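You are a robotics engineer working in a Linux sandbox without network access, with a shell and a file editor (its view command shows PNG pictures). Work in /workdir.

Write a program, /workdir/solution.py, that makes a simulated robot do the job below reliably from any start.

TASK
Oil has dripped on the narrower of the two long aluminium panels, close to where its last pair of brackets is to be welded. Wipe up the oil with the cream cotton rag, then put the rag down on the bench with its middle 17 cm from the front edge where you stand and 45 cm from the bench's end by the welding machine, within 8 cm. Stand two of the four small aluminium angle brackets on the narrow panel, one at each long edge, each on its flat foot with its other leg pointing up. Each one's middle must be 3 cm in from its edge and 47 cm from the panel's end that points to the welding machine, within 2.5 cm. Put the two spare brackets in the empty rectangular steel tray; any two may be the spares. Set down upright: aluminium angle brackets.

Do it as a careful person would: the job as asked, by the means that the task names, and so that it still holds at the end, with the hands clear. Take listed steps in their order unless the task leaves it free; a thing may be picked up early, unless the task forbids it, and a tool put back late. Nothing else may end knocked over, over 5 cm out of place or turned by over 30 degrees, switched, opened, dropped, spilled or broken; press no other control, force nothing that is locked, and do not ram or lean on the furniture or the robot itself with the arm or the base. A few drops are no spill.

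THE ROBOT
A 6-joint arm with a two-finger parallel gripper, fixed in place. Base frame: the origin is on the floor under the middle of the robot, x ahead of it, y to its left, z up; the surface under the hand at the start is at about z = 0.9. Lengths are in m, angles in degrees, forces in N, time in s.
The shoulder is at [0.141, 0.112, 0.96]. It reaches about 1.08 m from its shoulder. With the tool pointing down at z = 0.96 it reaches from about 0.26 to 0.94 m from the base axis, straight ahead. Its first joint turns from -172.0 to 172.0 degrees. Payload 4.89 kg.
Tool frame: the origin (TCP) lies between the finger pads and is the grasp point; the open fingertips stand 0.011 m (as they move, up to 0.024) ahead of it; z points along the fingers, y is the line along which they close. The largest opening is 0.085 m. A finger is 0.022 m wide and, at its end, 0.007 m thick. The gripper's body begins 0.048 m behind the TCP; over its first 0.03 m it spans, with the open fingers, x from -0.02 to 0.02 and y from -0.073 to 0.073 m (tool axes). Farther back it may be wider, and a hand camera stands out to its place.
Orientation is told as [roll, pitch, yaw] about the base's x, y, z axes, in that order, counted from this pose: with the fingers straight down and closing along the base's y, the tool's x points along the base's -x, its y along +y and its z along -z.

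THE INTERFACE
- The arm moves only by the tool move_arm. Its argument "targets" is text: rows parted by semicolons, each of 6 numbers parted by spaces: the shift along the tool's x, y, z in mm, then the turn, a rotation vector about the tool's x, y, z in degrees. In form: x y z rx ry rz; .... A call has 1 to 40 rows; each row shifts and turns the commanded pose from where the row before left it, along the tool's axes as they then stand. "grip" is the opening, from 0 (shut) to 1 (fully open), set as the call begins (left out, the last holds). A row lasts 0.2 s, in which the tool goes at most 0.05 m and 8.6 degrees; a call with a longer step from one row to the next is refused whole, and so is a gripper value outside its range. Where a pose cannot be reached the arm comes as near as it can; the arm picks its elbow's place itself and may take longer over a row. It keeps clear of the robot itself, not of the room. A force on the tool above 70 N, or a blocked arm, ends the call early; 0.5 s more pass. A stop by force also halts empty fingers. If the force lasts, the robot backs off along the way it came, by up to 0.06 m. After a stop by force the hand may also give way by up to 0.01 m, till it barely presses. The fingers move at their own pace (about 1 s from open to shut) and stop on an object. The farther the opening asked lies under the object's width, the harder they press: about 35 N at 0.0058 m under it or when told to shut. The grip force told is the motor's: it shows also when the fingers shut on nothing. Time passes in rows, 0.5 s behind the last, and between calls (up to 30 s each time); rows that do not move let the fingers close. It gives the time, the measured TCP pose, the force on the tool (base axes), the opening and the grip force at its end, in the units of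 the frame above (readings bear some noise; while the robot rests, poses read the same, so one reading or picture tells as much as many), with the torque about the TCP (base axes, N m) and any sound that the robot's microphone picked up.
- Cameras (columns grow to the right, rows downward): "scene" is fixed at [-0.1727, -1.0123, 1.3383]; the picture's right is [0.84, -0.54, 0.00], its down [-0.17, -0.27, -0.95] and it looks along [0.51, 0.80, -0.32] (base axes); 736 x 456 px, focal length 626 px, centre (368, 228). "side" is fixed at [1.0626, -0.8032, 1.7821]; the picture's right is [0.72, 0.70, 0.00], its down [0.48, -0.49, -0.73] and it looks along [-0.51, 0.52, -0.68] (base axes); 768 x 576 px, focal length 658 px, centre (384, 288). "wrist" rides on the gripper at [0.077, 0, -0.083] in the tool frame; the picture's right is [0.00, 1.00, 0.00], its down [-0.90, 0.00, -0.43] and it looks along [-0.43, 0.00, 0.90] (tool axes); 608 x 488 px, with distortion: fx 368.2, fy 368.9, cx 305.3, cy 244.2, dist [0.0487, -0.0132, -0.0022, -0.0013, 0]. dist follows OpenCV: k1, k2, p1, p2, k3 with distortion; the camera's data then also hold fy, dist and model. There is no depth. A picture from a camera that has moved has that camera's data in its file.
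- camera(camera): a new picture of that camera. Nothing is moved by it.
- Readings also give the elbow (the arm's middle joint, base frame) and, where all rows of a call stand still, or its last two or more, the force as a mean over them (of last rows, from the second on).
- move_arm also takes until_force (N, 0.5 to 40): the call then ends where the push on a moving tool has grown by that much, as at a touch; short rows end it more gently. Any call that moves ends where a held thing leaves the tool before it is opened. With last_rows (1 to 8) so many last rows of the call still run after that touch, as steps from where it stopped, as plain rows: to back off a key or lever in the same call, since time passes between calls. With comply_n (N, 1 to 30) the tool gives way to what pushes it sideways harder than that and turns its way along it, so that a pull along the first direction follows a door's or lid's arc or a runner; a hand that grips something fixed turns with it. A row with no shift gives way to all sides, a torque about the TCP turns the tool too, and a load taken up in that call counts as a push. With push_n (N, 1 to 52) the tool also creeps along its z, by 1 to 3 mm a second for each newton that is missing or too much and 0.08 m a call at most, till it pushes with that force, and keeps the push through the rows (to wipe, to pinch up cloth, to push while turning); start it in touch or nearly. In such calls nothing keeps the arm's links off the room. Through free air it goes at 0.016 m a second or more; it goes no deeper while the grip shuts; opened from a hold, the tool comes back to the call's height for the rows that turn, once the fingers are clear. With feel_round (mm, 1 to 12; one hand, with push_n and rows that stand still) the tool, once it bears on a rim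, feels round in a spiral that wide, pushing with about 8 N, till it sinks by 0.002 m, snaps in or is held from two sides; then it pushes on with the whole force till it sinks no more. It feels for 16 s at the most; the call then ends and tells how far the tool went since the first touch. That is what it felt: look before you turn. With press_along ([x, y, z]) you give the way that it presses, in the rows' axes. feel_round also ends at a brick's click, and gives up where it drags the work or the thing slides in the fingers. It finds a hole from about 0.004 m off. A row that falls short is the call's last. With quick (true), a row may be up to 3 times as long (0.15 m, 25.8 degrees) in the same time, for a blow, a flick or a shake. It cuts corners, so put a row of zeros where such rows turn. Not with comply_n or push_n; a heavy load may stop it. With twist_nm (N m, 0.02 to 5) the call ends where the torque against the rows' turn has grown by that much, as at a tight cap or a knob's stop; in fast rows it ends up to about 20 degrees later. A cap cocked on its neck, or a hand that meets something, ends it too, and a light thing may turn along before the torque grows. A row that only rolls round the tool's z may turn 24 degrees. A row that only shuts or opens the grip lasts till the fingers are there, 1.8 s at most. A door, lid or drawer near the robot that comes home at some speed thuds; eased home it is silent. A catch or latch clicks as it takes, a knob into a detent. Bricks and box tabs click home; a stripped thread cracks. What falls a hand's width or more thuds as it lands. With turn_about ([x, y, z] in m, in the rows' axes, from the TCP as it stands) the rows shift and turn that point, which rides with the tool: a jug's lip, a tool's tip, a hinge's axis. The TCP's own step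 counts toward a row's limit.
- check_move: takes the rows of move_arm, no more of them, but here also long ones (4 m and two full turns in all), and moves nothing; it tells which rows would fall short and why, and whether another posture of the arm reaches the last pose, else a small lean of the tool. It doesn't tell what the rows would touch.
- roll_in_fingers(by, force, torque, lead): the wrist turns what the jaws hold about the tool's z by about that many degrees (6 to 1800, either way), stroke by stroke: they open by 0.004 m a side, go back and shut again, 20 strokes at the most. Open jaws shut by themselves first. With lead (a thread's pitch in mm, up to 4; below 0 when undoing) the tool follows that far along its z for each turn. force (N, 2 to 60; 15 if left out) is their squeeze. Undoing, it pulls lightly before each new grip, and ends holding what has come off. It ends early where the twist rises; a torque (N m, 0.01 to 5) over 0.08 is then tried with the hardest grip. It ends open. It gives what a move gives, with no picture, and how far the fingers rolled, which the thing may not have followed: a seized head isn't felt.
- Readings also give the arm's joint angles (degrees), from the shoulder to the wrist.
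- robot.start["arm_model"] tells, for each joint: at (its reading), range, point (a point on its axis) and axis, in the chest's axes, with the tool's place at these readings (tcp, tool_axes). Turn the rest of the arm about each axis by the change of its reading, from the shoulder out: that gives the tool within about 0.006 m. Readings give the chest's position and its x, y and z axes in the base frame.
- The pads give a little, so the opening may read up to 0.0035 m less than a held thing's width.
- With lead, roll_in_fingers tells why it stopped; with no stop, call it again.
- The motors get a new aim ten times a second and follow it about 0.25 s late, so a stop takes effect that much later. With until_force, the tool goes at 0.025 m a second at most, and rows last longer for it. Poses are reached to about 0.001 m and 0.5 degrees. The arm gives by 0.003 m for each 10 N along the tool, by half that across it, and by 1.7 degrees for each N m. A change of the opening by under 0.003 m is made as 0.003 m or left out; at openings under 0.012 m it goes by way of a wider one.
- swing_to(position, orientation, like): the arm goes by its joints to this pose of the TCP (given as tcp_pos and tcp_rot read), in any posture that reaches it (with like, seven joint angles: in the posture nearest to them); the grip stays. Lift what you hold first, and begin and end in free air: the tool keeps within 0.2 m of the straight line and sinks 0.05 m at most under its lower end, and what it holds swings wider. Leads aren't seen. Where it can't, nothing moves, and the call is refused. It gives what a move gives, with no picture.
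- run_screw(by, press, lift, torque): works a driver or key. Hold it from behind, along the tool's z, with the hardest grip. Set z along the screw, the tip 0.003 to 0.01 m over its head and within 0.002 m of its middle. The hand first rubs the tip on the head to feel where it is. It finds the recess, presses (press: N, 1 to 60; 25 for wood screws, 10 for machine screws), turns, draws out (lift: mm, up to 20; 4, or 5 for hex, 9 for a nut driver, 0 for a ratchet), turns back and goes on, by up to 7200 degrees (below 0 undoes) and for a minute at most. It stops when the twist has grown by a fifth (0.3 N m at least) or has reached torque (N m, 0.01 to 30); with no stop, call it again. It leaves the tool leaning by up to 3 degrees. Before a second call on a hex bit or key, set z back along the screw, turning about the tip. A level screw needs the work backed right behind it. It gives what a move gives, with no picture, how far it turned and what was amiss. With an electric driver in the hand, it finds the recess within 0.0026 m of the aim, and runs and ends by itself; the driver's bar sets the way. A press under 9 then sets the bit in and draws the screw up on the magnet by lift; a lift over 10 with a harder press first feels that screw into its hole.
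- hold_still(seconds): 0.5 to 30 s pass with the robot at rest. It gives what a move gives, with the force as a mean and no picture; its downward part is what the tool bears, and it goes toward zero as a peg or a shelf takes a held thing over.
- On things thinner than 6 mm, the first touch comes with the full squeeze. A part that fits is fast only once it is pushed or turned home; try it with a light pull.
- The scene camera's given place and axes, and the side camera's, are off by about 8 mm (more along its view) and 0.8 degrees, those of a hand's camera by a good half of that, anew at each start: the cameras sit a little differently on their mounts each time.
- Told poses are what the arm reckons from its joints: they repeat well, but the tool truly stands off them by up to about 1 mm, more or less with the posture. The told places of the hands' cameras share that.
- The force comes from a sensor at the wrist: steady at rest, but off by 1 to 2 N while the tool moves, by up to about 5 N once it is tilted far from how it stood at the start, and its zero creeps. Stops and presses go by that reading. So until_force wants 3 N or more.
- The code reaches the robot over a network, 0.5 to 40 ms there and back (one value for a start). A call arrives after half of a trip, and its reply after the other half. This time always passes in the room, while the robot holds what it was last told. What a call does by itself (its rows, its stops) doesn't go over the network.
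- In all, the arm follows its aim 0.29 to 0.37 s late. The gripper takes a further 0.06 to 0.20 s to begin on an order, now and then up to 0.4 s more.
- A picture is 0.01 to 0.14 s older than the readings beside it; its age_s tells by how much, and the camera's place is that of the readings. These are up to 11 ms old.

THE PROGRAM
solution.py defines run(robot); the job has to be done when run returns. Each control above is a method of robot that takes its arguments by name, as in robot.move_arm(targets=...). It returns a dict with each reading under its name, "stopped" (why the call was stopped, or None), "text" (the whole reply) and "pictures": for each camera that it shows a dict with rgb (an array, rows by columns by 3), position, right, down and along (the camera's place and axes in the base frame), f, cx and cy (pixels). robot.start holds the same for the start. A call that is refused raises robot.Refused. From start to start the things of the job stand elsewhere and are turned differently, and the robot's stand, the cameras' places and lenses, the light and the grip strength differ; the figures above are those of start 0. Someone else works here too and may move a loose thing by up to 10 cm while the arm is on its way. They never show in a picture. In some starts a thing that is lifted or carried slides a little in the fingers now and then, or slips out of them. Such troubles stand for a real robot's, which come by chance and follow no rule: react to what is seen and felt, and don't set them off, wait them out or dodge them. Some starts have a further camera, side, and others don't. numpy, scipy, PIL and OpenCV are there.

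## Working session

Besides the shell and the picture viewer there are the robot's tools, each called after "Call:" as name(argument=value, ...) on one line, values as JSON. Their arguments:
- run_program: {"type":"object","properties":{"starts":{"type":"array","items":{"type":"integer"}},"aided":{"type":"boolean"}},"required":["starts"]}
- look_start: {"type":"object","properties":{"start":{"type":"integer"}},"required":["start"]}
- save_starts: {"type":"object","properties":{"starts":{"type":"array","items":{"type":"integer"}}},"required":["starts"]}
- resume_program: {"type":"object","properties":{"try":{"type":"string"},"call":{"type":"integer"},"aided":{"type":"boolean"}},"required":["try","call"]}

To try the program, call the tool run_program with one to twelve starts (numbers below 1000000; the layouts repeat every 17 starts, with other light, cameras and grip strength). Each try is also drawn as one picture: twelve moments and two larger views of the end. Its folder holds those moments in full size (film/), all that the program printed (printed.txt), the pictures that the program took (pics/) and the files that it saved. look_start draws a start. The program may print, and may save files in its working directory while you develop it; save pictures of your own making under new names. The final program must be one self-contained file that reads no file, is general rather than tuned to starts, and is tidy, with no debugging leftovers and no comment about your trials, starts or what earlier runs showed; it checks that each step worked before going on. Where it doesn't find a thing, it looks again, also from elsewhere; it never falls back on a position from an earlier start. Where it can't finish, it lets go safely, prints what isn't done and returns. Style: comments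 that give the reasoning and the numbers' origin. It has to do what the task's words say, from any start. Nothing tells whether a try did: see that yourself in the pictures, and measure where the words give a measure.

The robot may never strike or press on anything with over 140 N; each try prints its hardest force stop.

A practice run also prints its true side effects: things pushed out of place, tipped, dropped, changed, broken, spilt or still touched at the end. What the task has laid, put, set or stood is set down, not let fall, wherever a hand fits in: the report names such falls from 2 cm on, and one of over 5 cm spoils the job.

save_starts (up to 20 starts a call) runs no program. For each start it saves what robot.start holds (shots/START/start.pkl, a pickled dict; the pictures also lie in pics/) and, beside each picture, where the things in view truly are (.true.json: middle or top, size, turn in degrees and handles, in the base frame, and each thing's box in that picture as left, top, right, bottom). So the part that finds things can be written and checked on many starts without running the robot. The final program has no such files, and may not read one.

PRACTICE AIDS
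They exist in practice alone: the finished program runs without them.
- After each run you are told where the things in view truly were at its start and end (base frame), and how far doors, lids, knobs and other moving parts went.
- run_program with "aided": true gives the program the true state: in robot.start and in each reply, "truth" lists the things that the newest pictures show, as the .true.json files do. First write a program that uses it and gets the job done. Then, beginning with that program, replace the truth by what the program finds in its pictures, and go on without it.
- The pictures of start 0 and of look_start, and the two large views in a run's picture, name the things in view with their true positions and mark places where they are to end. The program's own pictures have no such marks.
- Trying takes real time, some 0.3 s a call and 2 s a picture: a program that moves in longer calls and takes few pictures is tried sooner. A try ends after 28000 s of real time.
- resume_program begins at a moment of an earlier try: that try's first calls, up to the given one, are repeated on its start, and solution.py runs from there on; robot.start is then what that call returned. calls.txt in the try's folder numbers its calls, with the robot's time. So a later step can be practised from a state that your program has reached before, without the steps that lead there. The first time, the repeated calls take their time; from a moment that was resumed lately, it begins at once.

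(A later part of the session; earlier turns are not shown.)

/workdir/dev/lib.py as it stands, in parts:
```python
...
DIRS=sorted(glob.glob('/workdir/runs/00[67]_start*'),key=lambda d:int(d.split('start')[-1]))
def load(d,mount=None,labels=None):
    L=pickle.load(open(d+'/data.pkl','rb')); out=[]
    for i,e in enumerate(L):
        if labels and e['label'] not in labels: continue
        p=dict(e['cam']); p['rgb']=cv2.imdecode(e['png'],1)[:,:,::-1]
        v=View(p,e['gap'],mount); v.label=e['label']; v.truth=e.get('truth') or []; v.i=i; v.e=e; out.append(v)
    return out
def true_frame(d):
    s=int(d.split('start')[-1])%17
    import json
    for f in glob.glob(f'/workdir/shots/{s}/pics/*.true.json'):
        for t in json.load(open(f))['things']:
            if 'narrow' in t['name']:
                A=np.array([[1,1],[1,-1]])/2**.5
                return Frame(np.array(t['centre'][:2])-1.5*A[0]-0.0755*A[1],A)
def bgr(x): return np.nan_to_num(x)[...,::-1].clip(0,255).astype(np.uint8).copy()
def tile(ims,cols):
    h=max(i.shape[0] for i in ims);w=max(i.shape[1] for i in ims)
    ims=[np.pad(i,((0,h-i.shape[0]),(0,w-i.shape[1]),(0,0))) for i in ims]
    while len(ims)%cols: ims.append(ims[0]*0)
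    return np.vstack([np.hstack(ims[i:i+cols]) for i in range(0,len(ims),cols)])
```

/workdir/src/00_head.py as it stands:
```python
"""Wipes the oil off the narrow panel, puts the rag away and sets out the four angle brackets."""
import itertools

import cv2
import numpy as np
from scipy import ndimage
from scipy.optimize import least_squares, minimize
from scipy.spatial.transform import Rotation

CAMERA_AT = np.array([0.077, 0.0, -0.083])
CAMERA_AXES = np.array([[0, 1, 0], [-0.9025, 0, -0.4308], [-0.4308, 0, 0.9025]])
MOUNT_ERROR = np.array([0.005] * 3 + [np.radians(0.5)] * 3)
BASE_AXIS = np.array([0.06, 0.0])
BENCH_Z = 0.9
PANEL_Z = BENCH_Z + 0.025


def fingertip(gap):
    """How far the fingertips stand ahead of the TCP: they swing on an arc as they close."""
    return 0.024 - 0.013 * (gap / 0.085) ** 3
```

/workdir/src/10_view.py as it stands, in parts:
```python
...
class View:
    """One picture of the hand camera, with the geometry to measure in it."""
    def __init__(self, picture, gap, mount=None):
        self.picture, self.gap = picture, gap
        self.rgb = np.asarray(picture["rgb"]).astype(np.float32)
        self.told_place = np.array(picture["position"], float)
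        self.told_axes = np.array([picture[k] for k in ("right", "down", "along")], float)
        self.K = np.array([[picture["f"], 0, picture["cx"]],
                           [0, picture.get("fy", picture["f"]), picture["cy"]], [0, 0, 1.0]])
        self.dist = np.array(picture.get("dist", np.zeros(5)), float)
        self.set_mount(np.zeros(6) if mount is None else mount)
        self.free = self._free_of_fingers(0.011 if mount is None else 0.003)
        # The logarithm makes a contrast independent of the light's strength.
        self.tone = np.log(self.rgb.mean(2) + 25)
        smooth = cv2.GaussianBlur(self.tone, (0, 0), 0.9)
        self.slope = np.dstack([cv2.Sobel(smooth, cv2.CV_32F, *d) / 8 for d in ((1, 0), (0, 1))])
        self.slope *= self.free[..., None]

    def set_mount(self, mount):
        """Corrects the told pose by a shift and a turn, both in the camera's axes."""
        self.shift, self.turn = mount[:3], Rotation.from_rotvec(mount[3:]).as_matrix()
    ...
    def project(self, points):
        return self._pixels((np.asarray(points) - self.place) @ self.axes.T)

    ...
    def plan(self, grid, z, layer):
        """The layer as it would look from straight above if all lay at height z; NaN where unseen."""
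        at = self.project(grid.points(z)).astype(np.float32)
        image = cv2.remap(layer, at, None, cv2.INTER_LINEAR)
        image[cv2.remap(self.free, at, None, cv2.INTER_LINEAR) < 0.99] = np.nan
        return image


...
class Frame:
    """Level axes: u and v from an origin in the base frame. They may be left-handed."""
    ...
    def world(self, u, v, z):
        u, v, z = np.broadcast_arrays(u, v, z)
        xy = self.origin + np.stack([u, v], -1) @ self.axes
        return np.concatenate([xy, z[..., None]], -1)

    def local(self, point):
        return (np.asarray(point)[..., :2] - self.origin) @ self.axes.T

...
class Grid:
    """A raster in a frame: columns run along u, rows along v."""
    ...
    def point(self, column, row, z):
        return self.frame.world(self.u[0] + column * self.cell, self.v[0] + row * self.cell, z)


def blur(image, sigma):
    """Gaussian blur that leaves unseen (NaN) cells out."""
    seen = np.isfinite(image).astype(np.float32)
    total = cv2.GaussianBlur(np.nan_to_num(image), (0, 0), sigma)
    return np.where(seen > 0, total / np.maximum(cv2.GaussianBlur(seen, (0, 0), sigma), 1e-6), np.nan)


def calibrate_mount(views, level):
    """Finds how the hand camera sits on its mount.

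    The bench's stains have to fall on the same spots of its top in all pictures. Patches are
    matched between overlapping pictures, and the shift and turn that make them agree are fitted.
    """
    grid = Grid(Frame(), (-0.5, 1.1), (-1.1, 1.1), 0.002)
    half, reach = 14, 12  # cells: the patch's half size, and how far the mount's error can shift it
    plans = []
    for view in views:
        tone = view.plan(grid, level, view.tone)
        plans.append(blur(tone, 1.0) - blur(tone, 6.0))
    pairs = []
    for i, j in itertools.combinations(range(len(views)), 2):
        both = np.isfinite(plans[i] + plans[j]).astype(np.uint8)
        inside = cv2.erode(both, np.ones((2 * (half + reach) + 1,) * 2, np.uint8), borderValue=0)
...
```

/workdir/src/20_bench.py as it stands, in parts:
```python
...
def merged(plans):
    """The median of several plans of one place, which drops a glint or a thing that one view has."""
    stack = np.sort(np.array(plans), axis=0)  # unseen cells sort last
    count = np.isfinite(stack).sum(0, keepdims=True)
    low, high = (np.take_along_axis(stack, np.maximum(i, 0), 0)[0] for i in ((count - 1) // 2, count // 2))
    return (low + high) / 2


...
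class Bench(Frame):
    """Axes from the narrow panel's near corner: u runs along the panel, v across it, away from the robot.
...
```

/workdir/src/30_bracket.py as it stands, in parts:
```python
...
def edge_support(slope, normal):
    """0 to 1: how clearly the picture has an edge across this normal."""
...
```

View /workdir/pics/a.jpg

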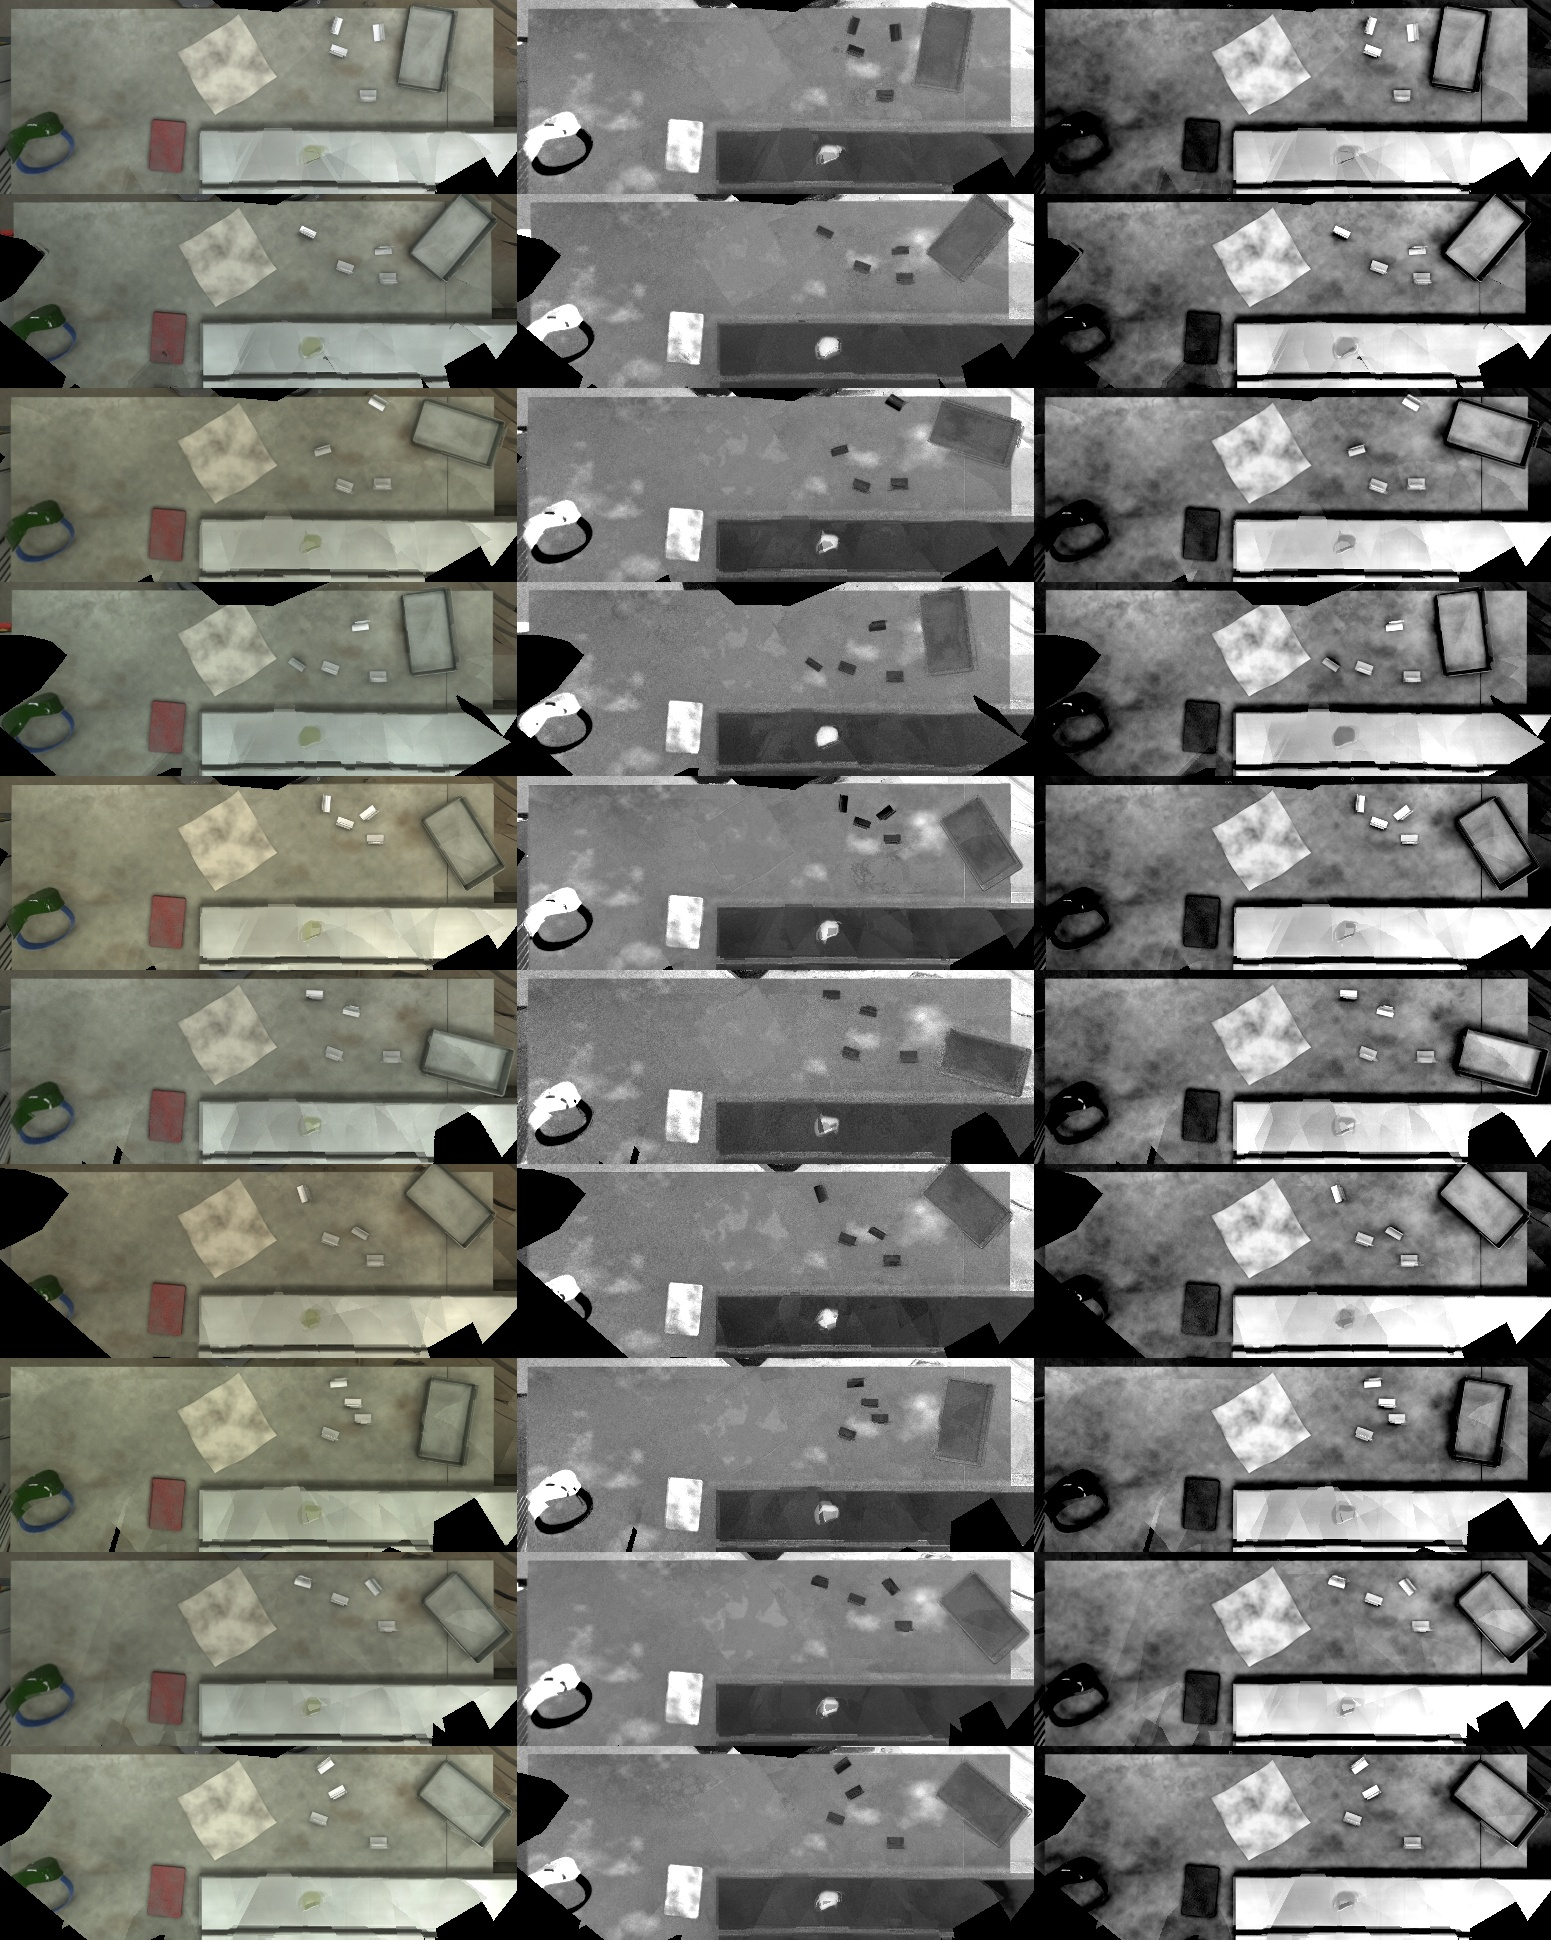

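```bash
cd /workdir/dev && ls ../runs/004_start0/pics ../runs/005_start0/pics | grep png; cat > t_col.py <<'E'
from lib import *
import json
def chans(rgb,ref=None):
    L=np.log(cv2.GaussianBlur(rgb.astype(np.float32),(0,0),1)+10); L=L-np.median(L[:300].reshape(-1,3),0)
    y=(L[...,0]+L[...,1])/2-L[...,2]; r=L[...,0]-L[...,1]
    return cv2.resize(np.vstack([bgr(rgb),bgr(np.dstack([128+y*800]*3)),bgr(np.dstack([128+r*1500]*3))]),None,fx=.5,fy=.5,interpolation=cv2.INTER_AREA)
ims=[chans(cv2.imread(f)[...,::-1]) for f in sorted(glob.glob('../runs/004_start0/pics/*wrist.png'))[-3:]+sorted(glob.glob('../runs/005_start0/pics/*wrist.png'))[-3:]]
for d in DIRS[3:6]:
    V=load(d,None,['check']); ims+=[chans(V[1].rgb),chans(V[-1].rgb)]
cv2.imwrite('../pics/a.jpg',tile(ims,6))
E
python t_col.py
```

```text
000_scene.png
000_side.png
000_wrist.png
004_wrist.png
005_scene.png
006_side.png
008_wrist.png
009_scene.png
010_side.png
012_wrist.png
013_scene.png
014_side.png
017_wrist.png
018_scene.png
019_side.png
021_wrist.png
022_scene.png
023_side.png
025_wrist.png
026_scene.png
027_side.png
030_wrist.png
031_scene.png
032_side.png
035_wrist.png
040_wrist.png
042_wrist.png
048_wrist.png
050_wrist.png
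053_wrist.png
056_wrist.png
059_wrist.png
061_wrist.png
063_wrist.png
```

View /workdir/pics/a.jpg

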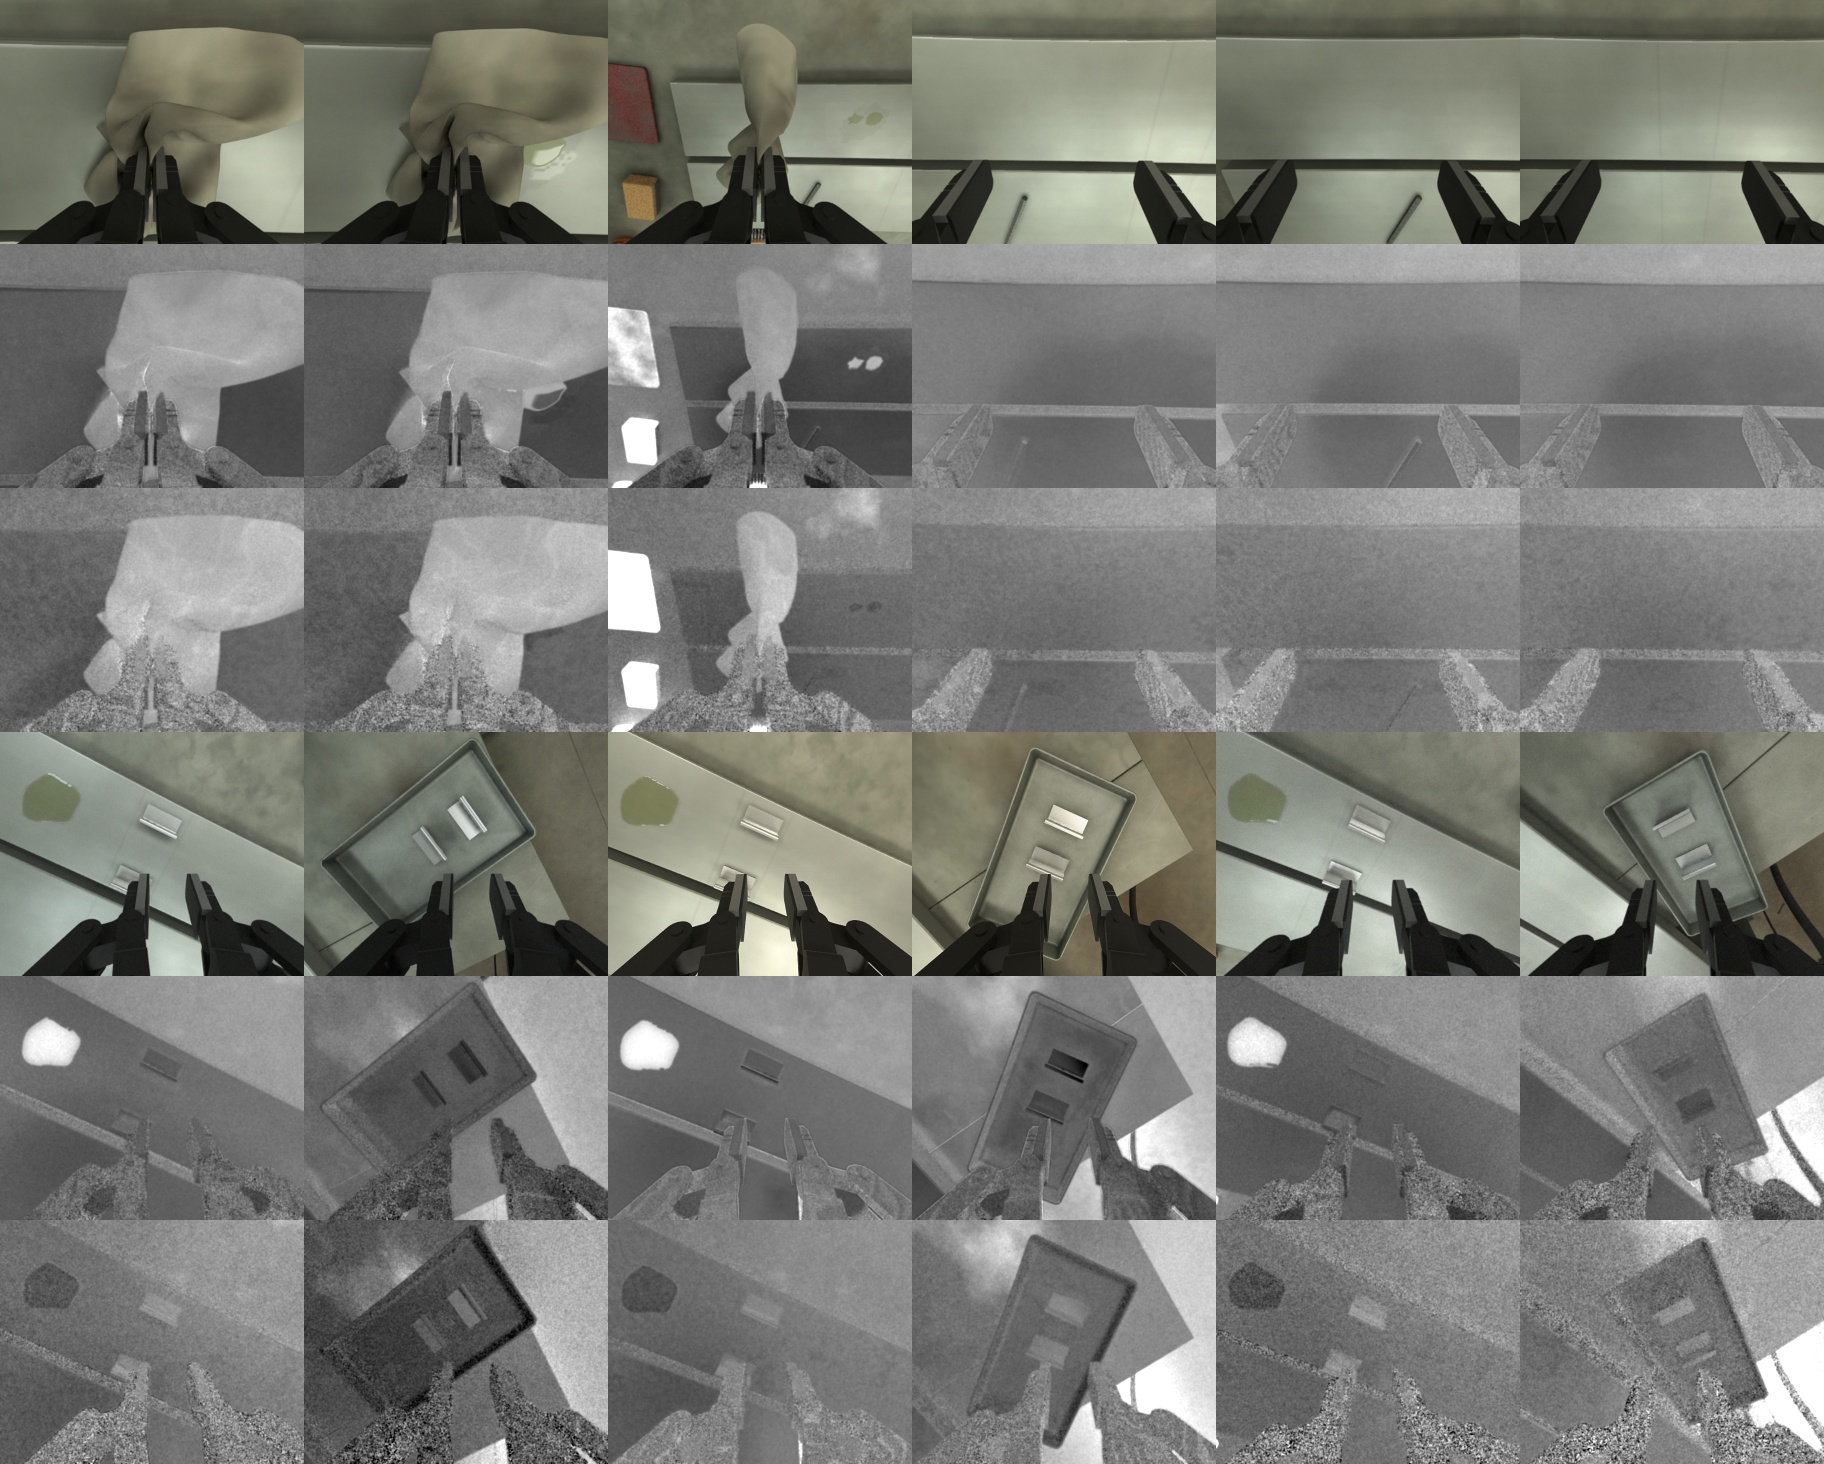

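```bash
cd /workdir/dev && cat ../runs/005_start0/pics/053_wrist.json; cat > t_rag.py <<'E'
from lib import *
import json
M=pickle.load(open('mounts.pkl','rb')); ims=[]
def jv(f,gap=0.085):
    p=json.load(open(f[:-4]+'.json')); p['rgb']=cv2.imread(f)[...,::-1]; return View(p,gap)
sets=[(d,load(d,M[d][1],l)) for d,l in [(DIRS[0],['rag','strip']),(DIRS[3],['rag','strip']),(DIRS[5],['rag','strip']),(DIRS[6],['rag','check']),(DIRS[7],['rag','check']),(DIRS[12],['rag','check'])]]
sets+=[('start0',[jv('../runs/005_start0/pics/%03d_wrist.png'%k)]) for k in (53,56)]
for d,V in sets:
    g=Grid(true_frame(d),(-0.3,0.95),(-0.38,0.2),0.003)
    P=[np.log(v.plan(g,0.91,cv2.GaussianBlur(v.rgb,(0,0),1))+10) for v in V]
    L=merged(P); m=np.exp(L)-10; ref=np.nanmedian(L[10:110].reshape(-1,3),0); L=L-ref
    r=L[...,0]-L[...,1]; t=L.mean(2); mg=(L[...,0]+L[...,2])/2-L[...,1]; mg=blur(mg,2)-blur(mg,10)
    ims.append(np.hstack([bgr(m),bgr(np.dstack([128+r*2000]*3)),bgr(np.dstack([128+mg*4000]*3)),bgr(np.dstack([128+t*300]*3))]))
cv2.imwrite('../pics/a.jpg',tile(ims,1))
E
python t_rag.py
```

```text
{"position": [0.1019, -0.456, 1.0215], "right": [0.7027, 0.7115, -0.0011], "down": [0.6422, -0.6337, 0.4314], "along": [0.3063, -0.3039, -0.9021], "f": 368.2, "cx": 305.3, "cy": 244.2, "fy": 368.9, "dist": [0.0487, -0.0132, -0.0022, -0.0013, 0], "model": "radial", "age_s": 0.031}
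```

View /workdir/pics/a.jpg

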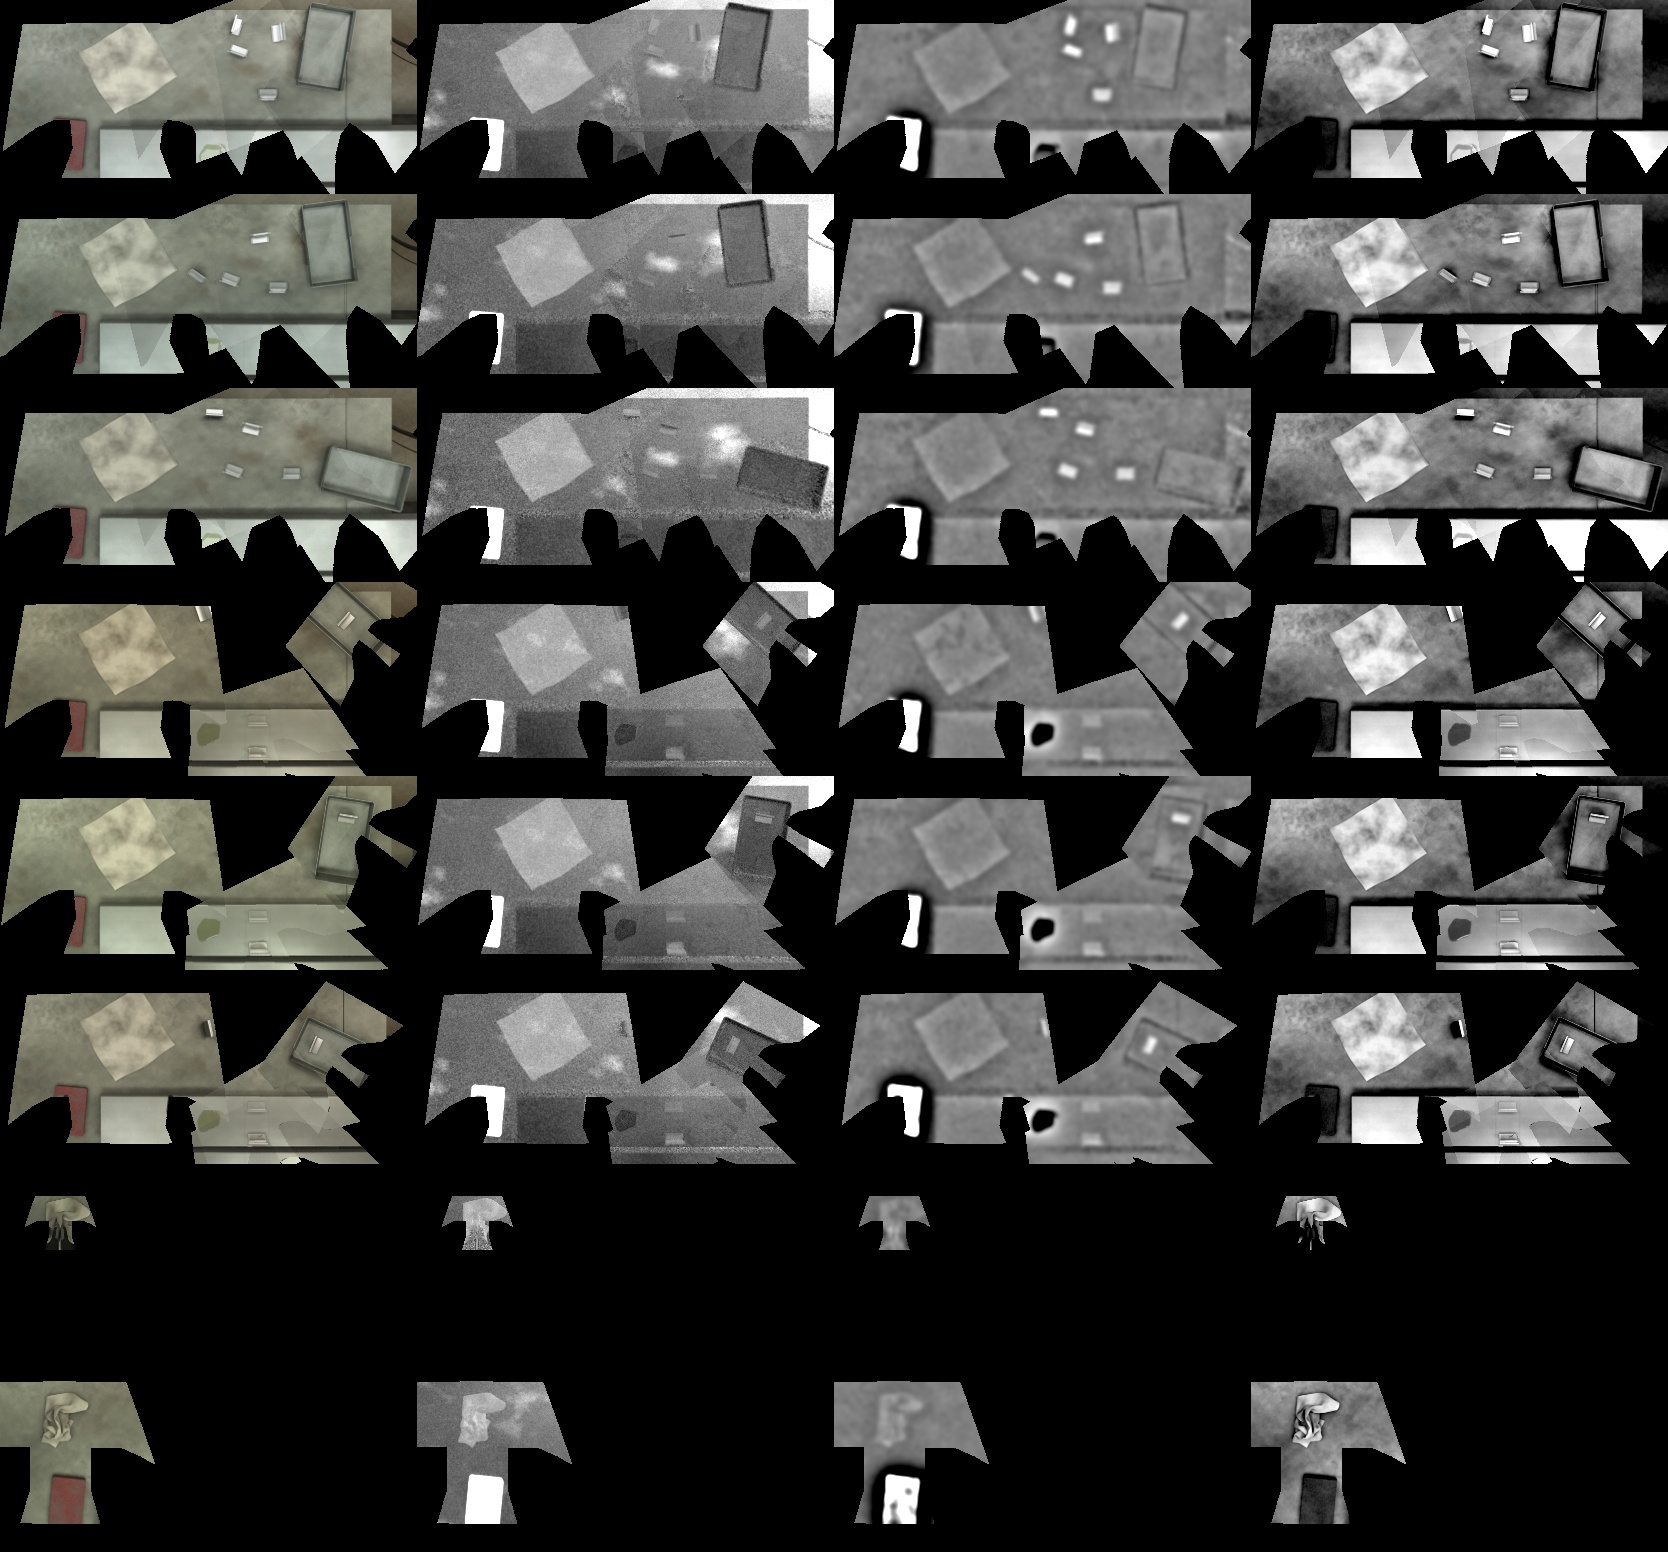

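```bash
cd /workdir && python - <<'E'
s=open('src/10_view.py').read()
s=s.replace('''        self.picture, self.gap = picture, gap
        self.rgb = np.asarray(picture["rgb"]).astype(np.float32)
''','''        self.picture, self.gap = picture, gap
        self.rgb = np.asarray(picture["rgb"]).astype(np.float32)
''')
s=s.replace('''        self.slope *= self.free[..., None]
''','''        self.slope *= self.free[..., None]
        red, green, blue = np.log(cv2.GaussianBlur(self.rgb, (0, 0), 1.2) + 10).transpose(2, 0, 1)
        self.redness, self.yellowness, self.pinkness = red - green, (red + green) / 2 - blue, (red + blue) / 2 - green
''')
s=s.replace('''def calibrate_mount(views, level):''','''def calibrate_mount(views, grid, level):''')
s=s.replace('''    grid = Grid(Frame(), (-0.5, 1.1), (-1.1, 1.1), 0.002)
''','')
open('src/10_view.py','w').write(s)
E
cat > src/25_things.py <<'E'


# ---------------------------------------------------------------- oil, rag and tray

def disc(radius):
    return cv2.getStructuringElement(cv2.MORPH_ELLIPSE, (2 * radius + 1,) * 2)


def find_oil(views, bench):
    """The (u, v) of all oily spots on the narrow panel."""
    grid = Grid(bench, (0.01, 0.9), (0.006, bench.width - 0.006), 0.002)
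    oily = np.zeros((len(grid.v), len(grid.u)), bool)
    for view in views:
        yellow, red = (blur(view.plan(grid, PANEL_Z, layer), 1.0) for layer in (view.yellowness, view.redness))
        if np.isfinite(yellow).any():
            # Oil is yellower than the metal by 0.15 and more; the rag is yellow too, but also redder.
            oily |= (yellow > np.nanmedian(yellow) + 0.06) & (red < np.nanmedian(red) + 0.015)
    rows, cols = np.nonzero(cv2.morphologyEx(oily.astype(np.uint8), cv2.MORPH_OPEN, disc(1)))
    return np.c_[grid.u[cols], grid.v[rows]]


def find_rag(views, bench):
    """The rag's middle and the point deepest inside its outline, flat or crumpled; or None."""
    grid = Grid(bench, (-0.55, 0.9), (bench.front + 0.01, 0.4), 0.003)
    on_bench = grid.v < -0.04
    plans = []
    for view in views:
        plan = view.plan(grid, BENCH_Z + 0.005, np.dstack([view.redness, view.tone]))
        if np.isfinite(plan[on_bench, :, 0]).sum() > 2000:
            plans.append(plan - np.nanmedian(plan[on_bench], axis=(0, 1)))
    if not plans:
        return None
    red, tone = merged(plans).transpose(2, 0, 1)
    red = blur(red, 1.5)
    # The cloth is redder than the bench by about 0.025. So is rust, but that is dark throughout,
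    # while even a fold's shadow has bright cloth beside it. The red pad and the cork lie above 0.1.
    bright = cv2.dilate((tone > 0.1).astype(np.uint8), disc(4))
    cloth = cv2.morphologyEx(bright * ((red > 0.012) & (red < 0.08)), cv2.MORPH_CLOSE, disc(2))
    labels, count = ndimage.label(cv2.morphologyEx(cloth, cv2.MORPH_OPEN, disc(5)))
    if not count:
        return None
    cloth = labels == 1 + np.argmax(ndimage.sum(np.nan_to_num(tone).clip(0, 0.2), labels, range(1, count + 1)))
    # Crumpled, it still covers about 0.012 square metres.
    if cloth.sum() * grid.cell ** 2 < 0.004:
        return None
    depth = ndimage.distance_transform_edt(ndimage.binary_fill_holes(cloth))
    deepest = np.unravel_index(ndimage.gaussian_filter(depth, 4).argmax(), depth.shape)
    return [grid.point(col, row, BENCH_Z) for row, col in (ndimage.center_of_mass(cloth), deepest)]


def find_tray(views, bench):
    """Axes in the tray's middle, with u along it and away from the robot; or None."""
    grid = Grid(bench, (-0.55, 1.1), (bench.front - 0.1, 0.05), 0.003)
    slopes = [np.dstack(np.gradient(blur(view.plan(grid, TRAY_RIM_Z, view.tone), 0.6))[::-1]) for view in views]
    # Only the rim stays in one place from view to view on a plan at its height.
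    count = np.maximum(sum(np.isfinite(slope[..., 0]).astype(np.float32) for slope in slopes), 1)
    slopes = [np.nan_to_num(slope) for slope in slopes]
    half = int(np.hypot(*TRAY_HALF) / grid.cell) + 2
    best = (0.0, None)
    for angle in np.radians(np.arange(0, 180, 3)):
        axes = np.array([[np.cos(angle), np.sin(angle)], [-np.sin(angle), np.cos(angle)]], np.float32)
        score = 1.0
        for i in (0, 1):
            support = sum(edge_support(slope, axes[i]) for slope in slopes) / count
            for side in (-1, 1):
                line = side * TRAY_HALF[i] * axes[i] + np.linspace(-0.9, 0.9, 90)[:, None] * TRAY_HALF[1 - i] * axes[1 - i]
                kernel = np.zeros((2 * half + 1,) * 2, np.float32)
                np.add.at(kernel, tuple(np.rint(half + line / grid.cell).astype(int).T[::-1]), 1 / len(line))
                score = score * (cv2.filter2D(support, -1, kernel, borderType=cv2.BORDER_CONSTANT) + 0.05)
        row, col = np.unravel_index(score.argmax(), score.shape)
        best = max(best, (score[row, col] ** 0.25, Frame(grid.point(col, row, 0.0)[:2], axes @ bench.axes)),
                   key=lambda pair: pair[0])
    score, tray = best
    print('tray',round(float(score),2),end=' ')
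    if score < 0.3:
        return None
    return Frame(tray.origin, tray.axes * np.sign((tray.origin - BASE_AXIS) @ tray.axes[0]))
E
cat >> src/00_head.py <<'E'
E
sed -i 's/^PANEL_Z = .*/&\nTRAY_FLOOR_Z, TRAY_RIM_Z = BENCH_Z + 0.003, BENCH_Z + 0.03\nTRAY_HALF = np.array([0.119, 0.0665])/' src/00_head.py
cat > dev/t_things.py <<'E'
from lib import *
import json
M=pickle.load(open('mounts.pkl','rb')); ims=[]
def jv(f,gap=0.085):
    p=json.load(open(f[:-4]+'.json')); p['rgb']=cv2.imread(f)[...,::-1]; return View(p,gap)
def tb(d):
    T=true_frame(d); return Bench(T.origin,T.axes,0.148,-0.357,-0.57)
for d in DIRS:
    b=tb(d); V=load(d,M[d][1]); L=lambda *l:[v for v in V if v.label in l]
    print(d[-7:],end=' ')
    tr=[t for v in V[:12] for t in v.truth if 'tray' in t['name']][0]
    t0=time.time(); t=find_tray(L('strip'),b); t0=time.time()-t0
    if t: print((1000*(t.origin-tr.get('centre',tr.get('top'))[:2])).round(0),round((t.yaw-tr['yaw']+90)%180-90),'%.1fs'%t0,end=' ')
    find_tray(L('rag','panel','end'),b)
    o=find_oil(L('panel'),b); print('oil',len(o)*4,o.min(0).round(3),o.max(0).round(3),end=' ')
    print('rag',[b.local(x).round(3) for x in find_rag(L('rag'),b)],b.local(find_rag(V[:12],b)[0]).round(3),find_rag(L('strip')[1:]+L('panel')[1:],b))
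b=tb('start0')
print([b.local(x).round(3) for x in find_rag([jv('../runs/005_start0/pics/056_wrist.png',0.05)],b)])
for f,g in [('004_start0/pics/030',0),('005_start0/pics/048',0),('005_start0/pics/050',0),('005_start0/pics/059',.085),('005_start0/pics/061',.085),('005_start0/pics/063',.085)]:
    o=find_oil([jv('../runs/%s_wrist.png'%f,g)],b); print(f,len(o)*4,len(o) and (o.min(0),o.max(0)))
E
cd dev && python t_things.py
```

```text
_start1 tray 0.71 [-3.  3.] 0 1.2s tray 0.3 oil 3288 [0.298 0.042] [0.362 0.106] rag [array([ 0.081, -0.182]), array([ 0.08 , -0.182])] [ 0.078 -0.184] [array([0.75921514, 0.22404551, 0.9       ]), array([0.75118433, 0.23080731, 0.9       ])]
_start2 tray 0.69 [-9. -4.] 1 1.2s tray 0.28 oil 3152 [0.302 0.036] [0.364 0.1  ] rag [array([ 0.083, -0.187]), array([ 0.083, -0.185])] [ 0.078 -0.19 ] [array([0.5845334 , 0.07056961, 0.9       ]), array([0.55602285, 0.10352808, 0.9       ])]
_start3 tray 0.74 [ 0. -4.] -1 1.2s tray 0.3 oil 3304 [0.298 0.044] [0.362 0.108] rag [array([ 0.082, -0.18 ]), array([ 0.083, -0.179])] [ 0.078 -0.183] None
_start4 tray 0.62 [  6. -10.] 2 1.2s tray 0.28 oil 3300 [0.298 0.04 ] [0.362 0.104] rag [array([ 0.081, -0.183]), array([ 0.08 , -0.182])] [ 0.077 -0.183] [array([0.72080413, 0.25667464, 0.9       ]), array([0.7024564 , 0.27429259, 0.9       ])]
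_start5 tray 0.72 [-1. -2.] 1 1.2s tray 0.31 oil 3304 [0.3   0.042] [0.364 0.106] rag [array([ 0.081, -0.182]), array([ 0.083, -0.182])] [ 0.078 -0.184] [array([0.76666174, 0.24712726, 0.9       ]), array([0.7278498 , 0.27535503, 0.9       ])]
_start6 tray 0.84 [-2. -1.] -1 1.2s tray 0.27 oil 3232 [0.298 0.042] [0.362 0.106] rag [array([ 0.081, -0.181]), array([ 0.08 , -0.182])] [ 0.079 -0.184] [array([0.78709115, 0.21358085, 0.9       ]), array([0.77875792, 0.21383674, 0.9       ])]
_start7 tray 0.7 [-2. -3.] 0 1.2s tray 0.29 oil 3212 [0.296 0.04 ] [0.362 0.102] rag [array([ 0.081, -0.184]), array([ 0.08 , -0.182])] [ 0.079 -0.188] [array([0.75122844, 0.18729625, 0.9       ]), array([0.7278498 , 0.20435503, 0.9       ])]
_start8 tray 0.71 [ 0. -2.] 0 1.2s tray 0.27 oil 3272 [0.298 0.042] [0.362 0.106] rag [array([ 0.08 , -0.182]), array([ 0.068, -0.182])] [ 0.079 -0.184] [array([0.66886526, 0.07595643, 0.9       ]), array([0.66420662, 0.07807224, 0.9       ])]
_start9 tray 0.75 [-1. -2.] -1 1.2s tray 0.28 oil 3320 [0.298 0.042] [0.362 0.106] rag [array([ 0.082, -0.182]), array([ 0.08 , -0.179])] [ 0.077 -0.183] [array([0.54537364, 0.10721336, 0.9       ]), array([0.54760002, 0.10670828, 0.9       ])]
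start10 tray 0.73 [-12. -15.] 1 1.2s tray 0.29 oil 3272 [0.298 0.04 ] [0.362 0.104] rag [array([ 0.083, -0.183]), array([ 0.083, -0.182])] [ 0.078 -0.188] [array([0.62440142, 0.06554534, 0.9       ]), array([0.61223606, 0.0388296 , 0.9       ])]
start11 tray 0.79 [ 1. -4.] 0 1.2s tray 0.29 oil 3296 [0.298 0.042] [0.362 0.106] rag [array([ 0.079, -0.182]), array([ 0.065, -0.182])] [ 0.078 -0.186] None
start12 tray 0.76 [-0. -6.] 2 1.2s tray 0.29 oil 3304 [0.298 0.044] [0.362 0.106] rag [array([ 0.08 , -0.182]), array([ 0.08 , -0.182])] [ 0.076 -0.183] [array([0.67448789, 0.2370182 , 0.9       ]), array([0.56450814, 0.18201337, 0.9       ])]
start13 tray 0.65 [-16.   8.] 1 1.2s tray 0.31 oil 3152 [0.302 0.036] [0.364 0.098] rag [array([ 0.081, -0.188]), array([ 0.083, -0.188])] [ 0.077 -0.188] [array([0.5700498 , 0.13226059, 0.9       ]), array([0.54329493, 0.16180016, 0.9       ])]
start14 tray 0.79 [-2. -1.] 0 1.2s tray 0.28 oil 3196 [0.298 0.042] [0.362 0.106] rag [array([ 0.081, -0.183]), array([ 0.08 , -0.182])] [ 0.077 -0.186] [array([0.78568903, 0.21849989, 0.9       ]), array([0.76072848, 0.23823371, 0.9       ])]
start15 tray 0.71 [-3. -1.] 3 1.2s tray 0.27 oil 3284 [0.298 0.04 ] [0.362 0.104] rag [array([ 0.08 , -0.183]), array([ 0.08 , -0.182])] [ 0.077 -0.186] [array([ 1.03608258e+00, -2.61565306e-04,  9.00000000e-01]), array([1.02907729, 0.00382603, 0.9       ])]
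[array([-0.117, -0.208]), array([-0.121, -0.236])]
004_start0/pics/030 996 (array([0.31 , 0.052]), array([0.368, 0.076]))
005_start0/pics/048 0 0
005_start0/pics/050 0 0
005_start0/pics/059 0 0
005_start0/pics/061 0 0
005_start0/pics/063 0 0
```

```bash
cd /workdir && python - <<'E'
s=open('src/25_things.py').read()
s=s.replace('''    bright = cv2.dilate((tone > 0.1).astype(np.uint8), disc(4))
    cloth = cv2.morphologyEx(bright * ((red > 0.012) & (red < 0.08)), cv2.MORPH_CLOSE, disc(2))
    labels, count = ndimage.label(cv2.morphologyEx(cloth, cv2.MORPH_OPEN, disc(5)))
    if not count:
        return None
    cloth = labels == 1 + np.argmax(ndimage.sum(np.nan_to_num(tone).clip(0, 0.2), labels, range(1, count + 1)))
    # Crumpled, it still covers about 0.012 square metres.
    if cloth.sum() * grid.cell ** 2 < 0.004:
        return None
''','''    cream = (red > 0.012) & (red < 0.08)
    bright = (cream & (tone > 0.12)).astype(np.uint8)
    cloth = cv2.morphologyEx(cv2.dilate(bright, disc(4)) * cream, cv2.MORPH_CLOSE, disc(2))
    labels, count = ndimage.label(cv2.morphologyEx(cloth, cv2.MORPH_OPEN, disc(5)))
    areas = ndimage.sum(bright, labels, range(1, count + 1)) * grid.cell ** 2
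    print('areas',np.sort(areas)[::-1][:2].round(4),end=' ')
    # Crumpled, it still shows about 0.006 square metres of bright cloth.
    if areas.max(initial=0) < 0.002:
        return None
    cloth = labels == 1 + areas.argmax()
''').replace("if score < 0.3:","if score < 0.45:")
open('src/25_things.py','w').write(s)
E
cd dev; cat > t2.py <<'E'
exec(open('t_things.py').read().split('for d in DIRS')[0])
ims=[]
for d in DIRS:
    b=tb(d); V=load(d,M[d][1]); L=lambda *l:[v for v in V if v.label in l]
    r=find_rag(L('strip')[1:]+L('panel')[1:],b); print(r and b.local(r[0]).round(2))
    if d[-2:] in('10','13','t4','t2'):
        tr=[t for v in V[:12] for t in v.truth if 'tray' in t['name']]; print([(t['centre'],t['size']) for t in tr][::2])
        t=find_tray(L('strip'),b)
        for v in L('strip')[1:]:
            im=bgr(v.rgb); P=v.project(t.world(TRAY_HALF[0]*np.array([-1,1,1,-1]),TRAY_HALF[1]*np.array([-1,-1,1,1]),TRAY_RIM_Z))
            cv2.polylines(im,[P.round().astype(np.int32)],True,(0,0,255)); ims.append(im)
b=tb('start0')
print([b.local(x).round(3) for x in find_rag([jv('../runs/005_start0/pics/056_wrist.png',0.05)],b)])
cv2.imwrite('../pics/a.jpg',tile(ims,4))
E
python t2.py
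```

```text
areas [0.0073 0.0039] [ 0.83 -0.29]
areas [0.0083] [ 0.59 -0.31]Traceback (most recent call last):
  File "/workdir/dev/t2.py", line 7, in <module>
    tr=[t for v in V[:12] for t in v.truth if 'tray' in t['name']]; print([(t['centre'],t['size']) for t in tr][::2])
                                                                            ~^^^^^^^^^^
KeyError: 'centre'
```

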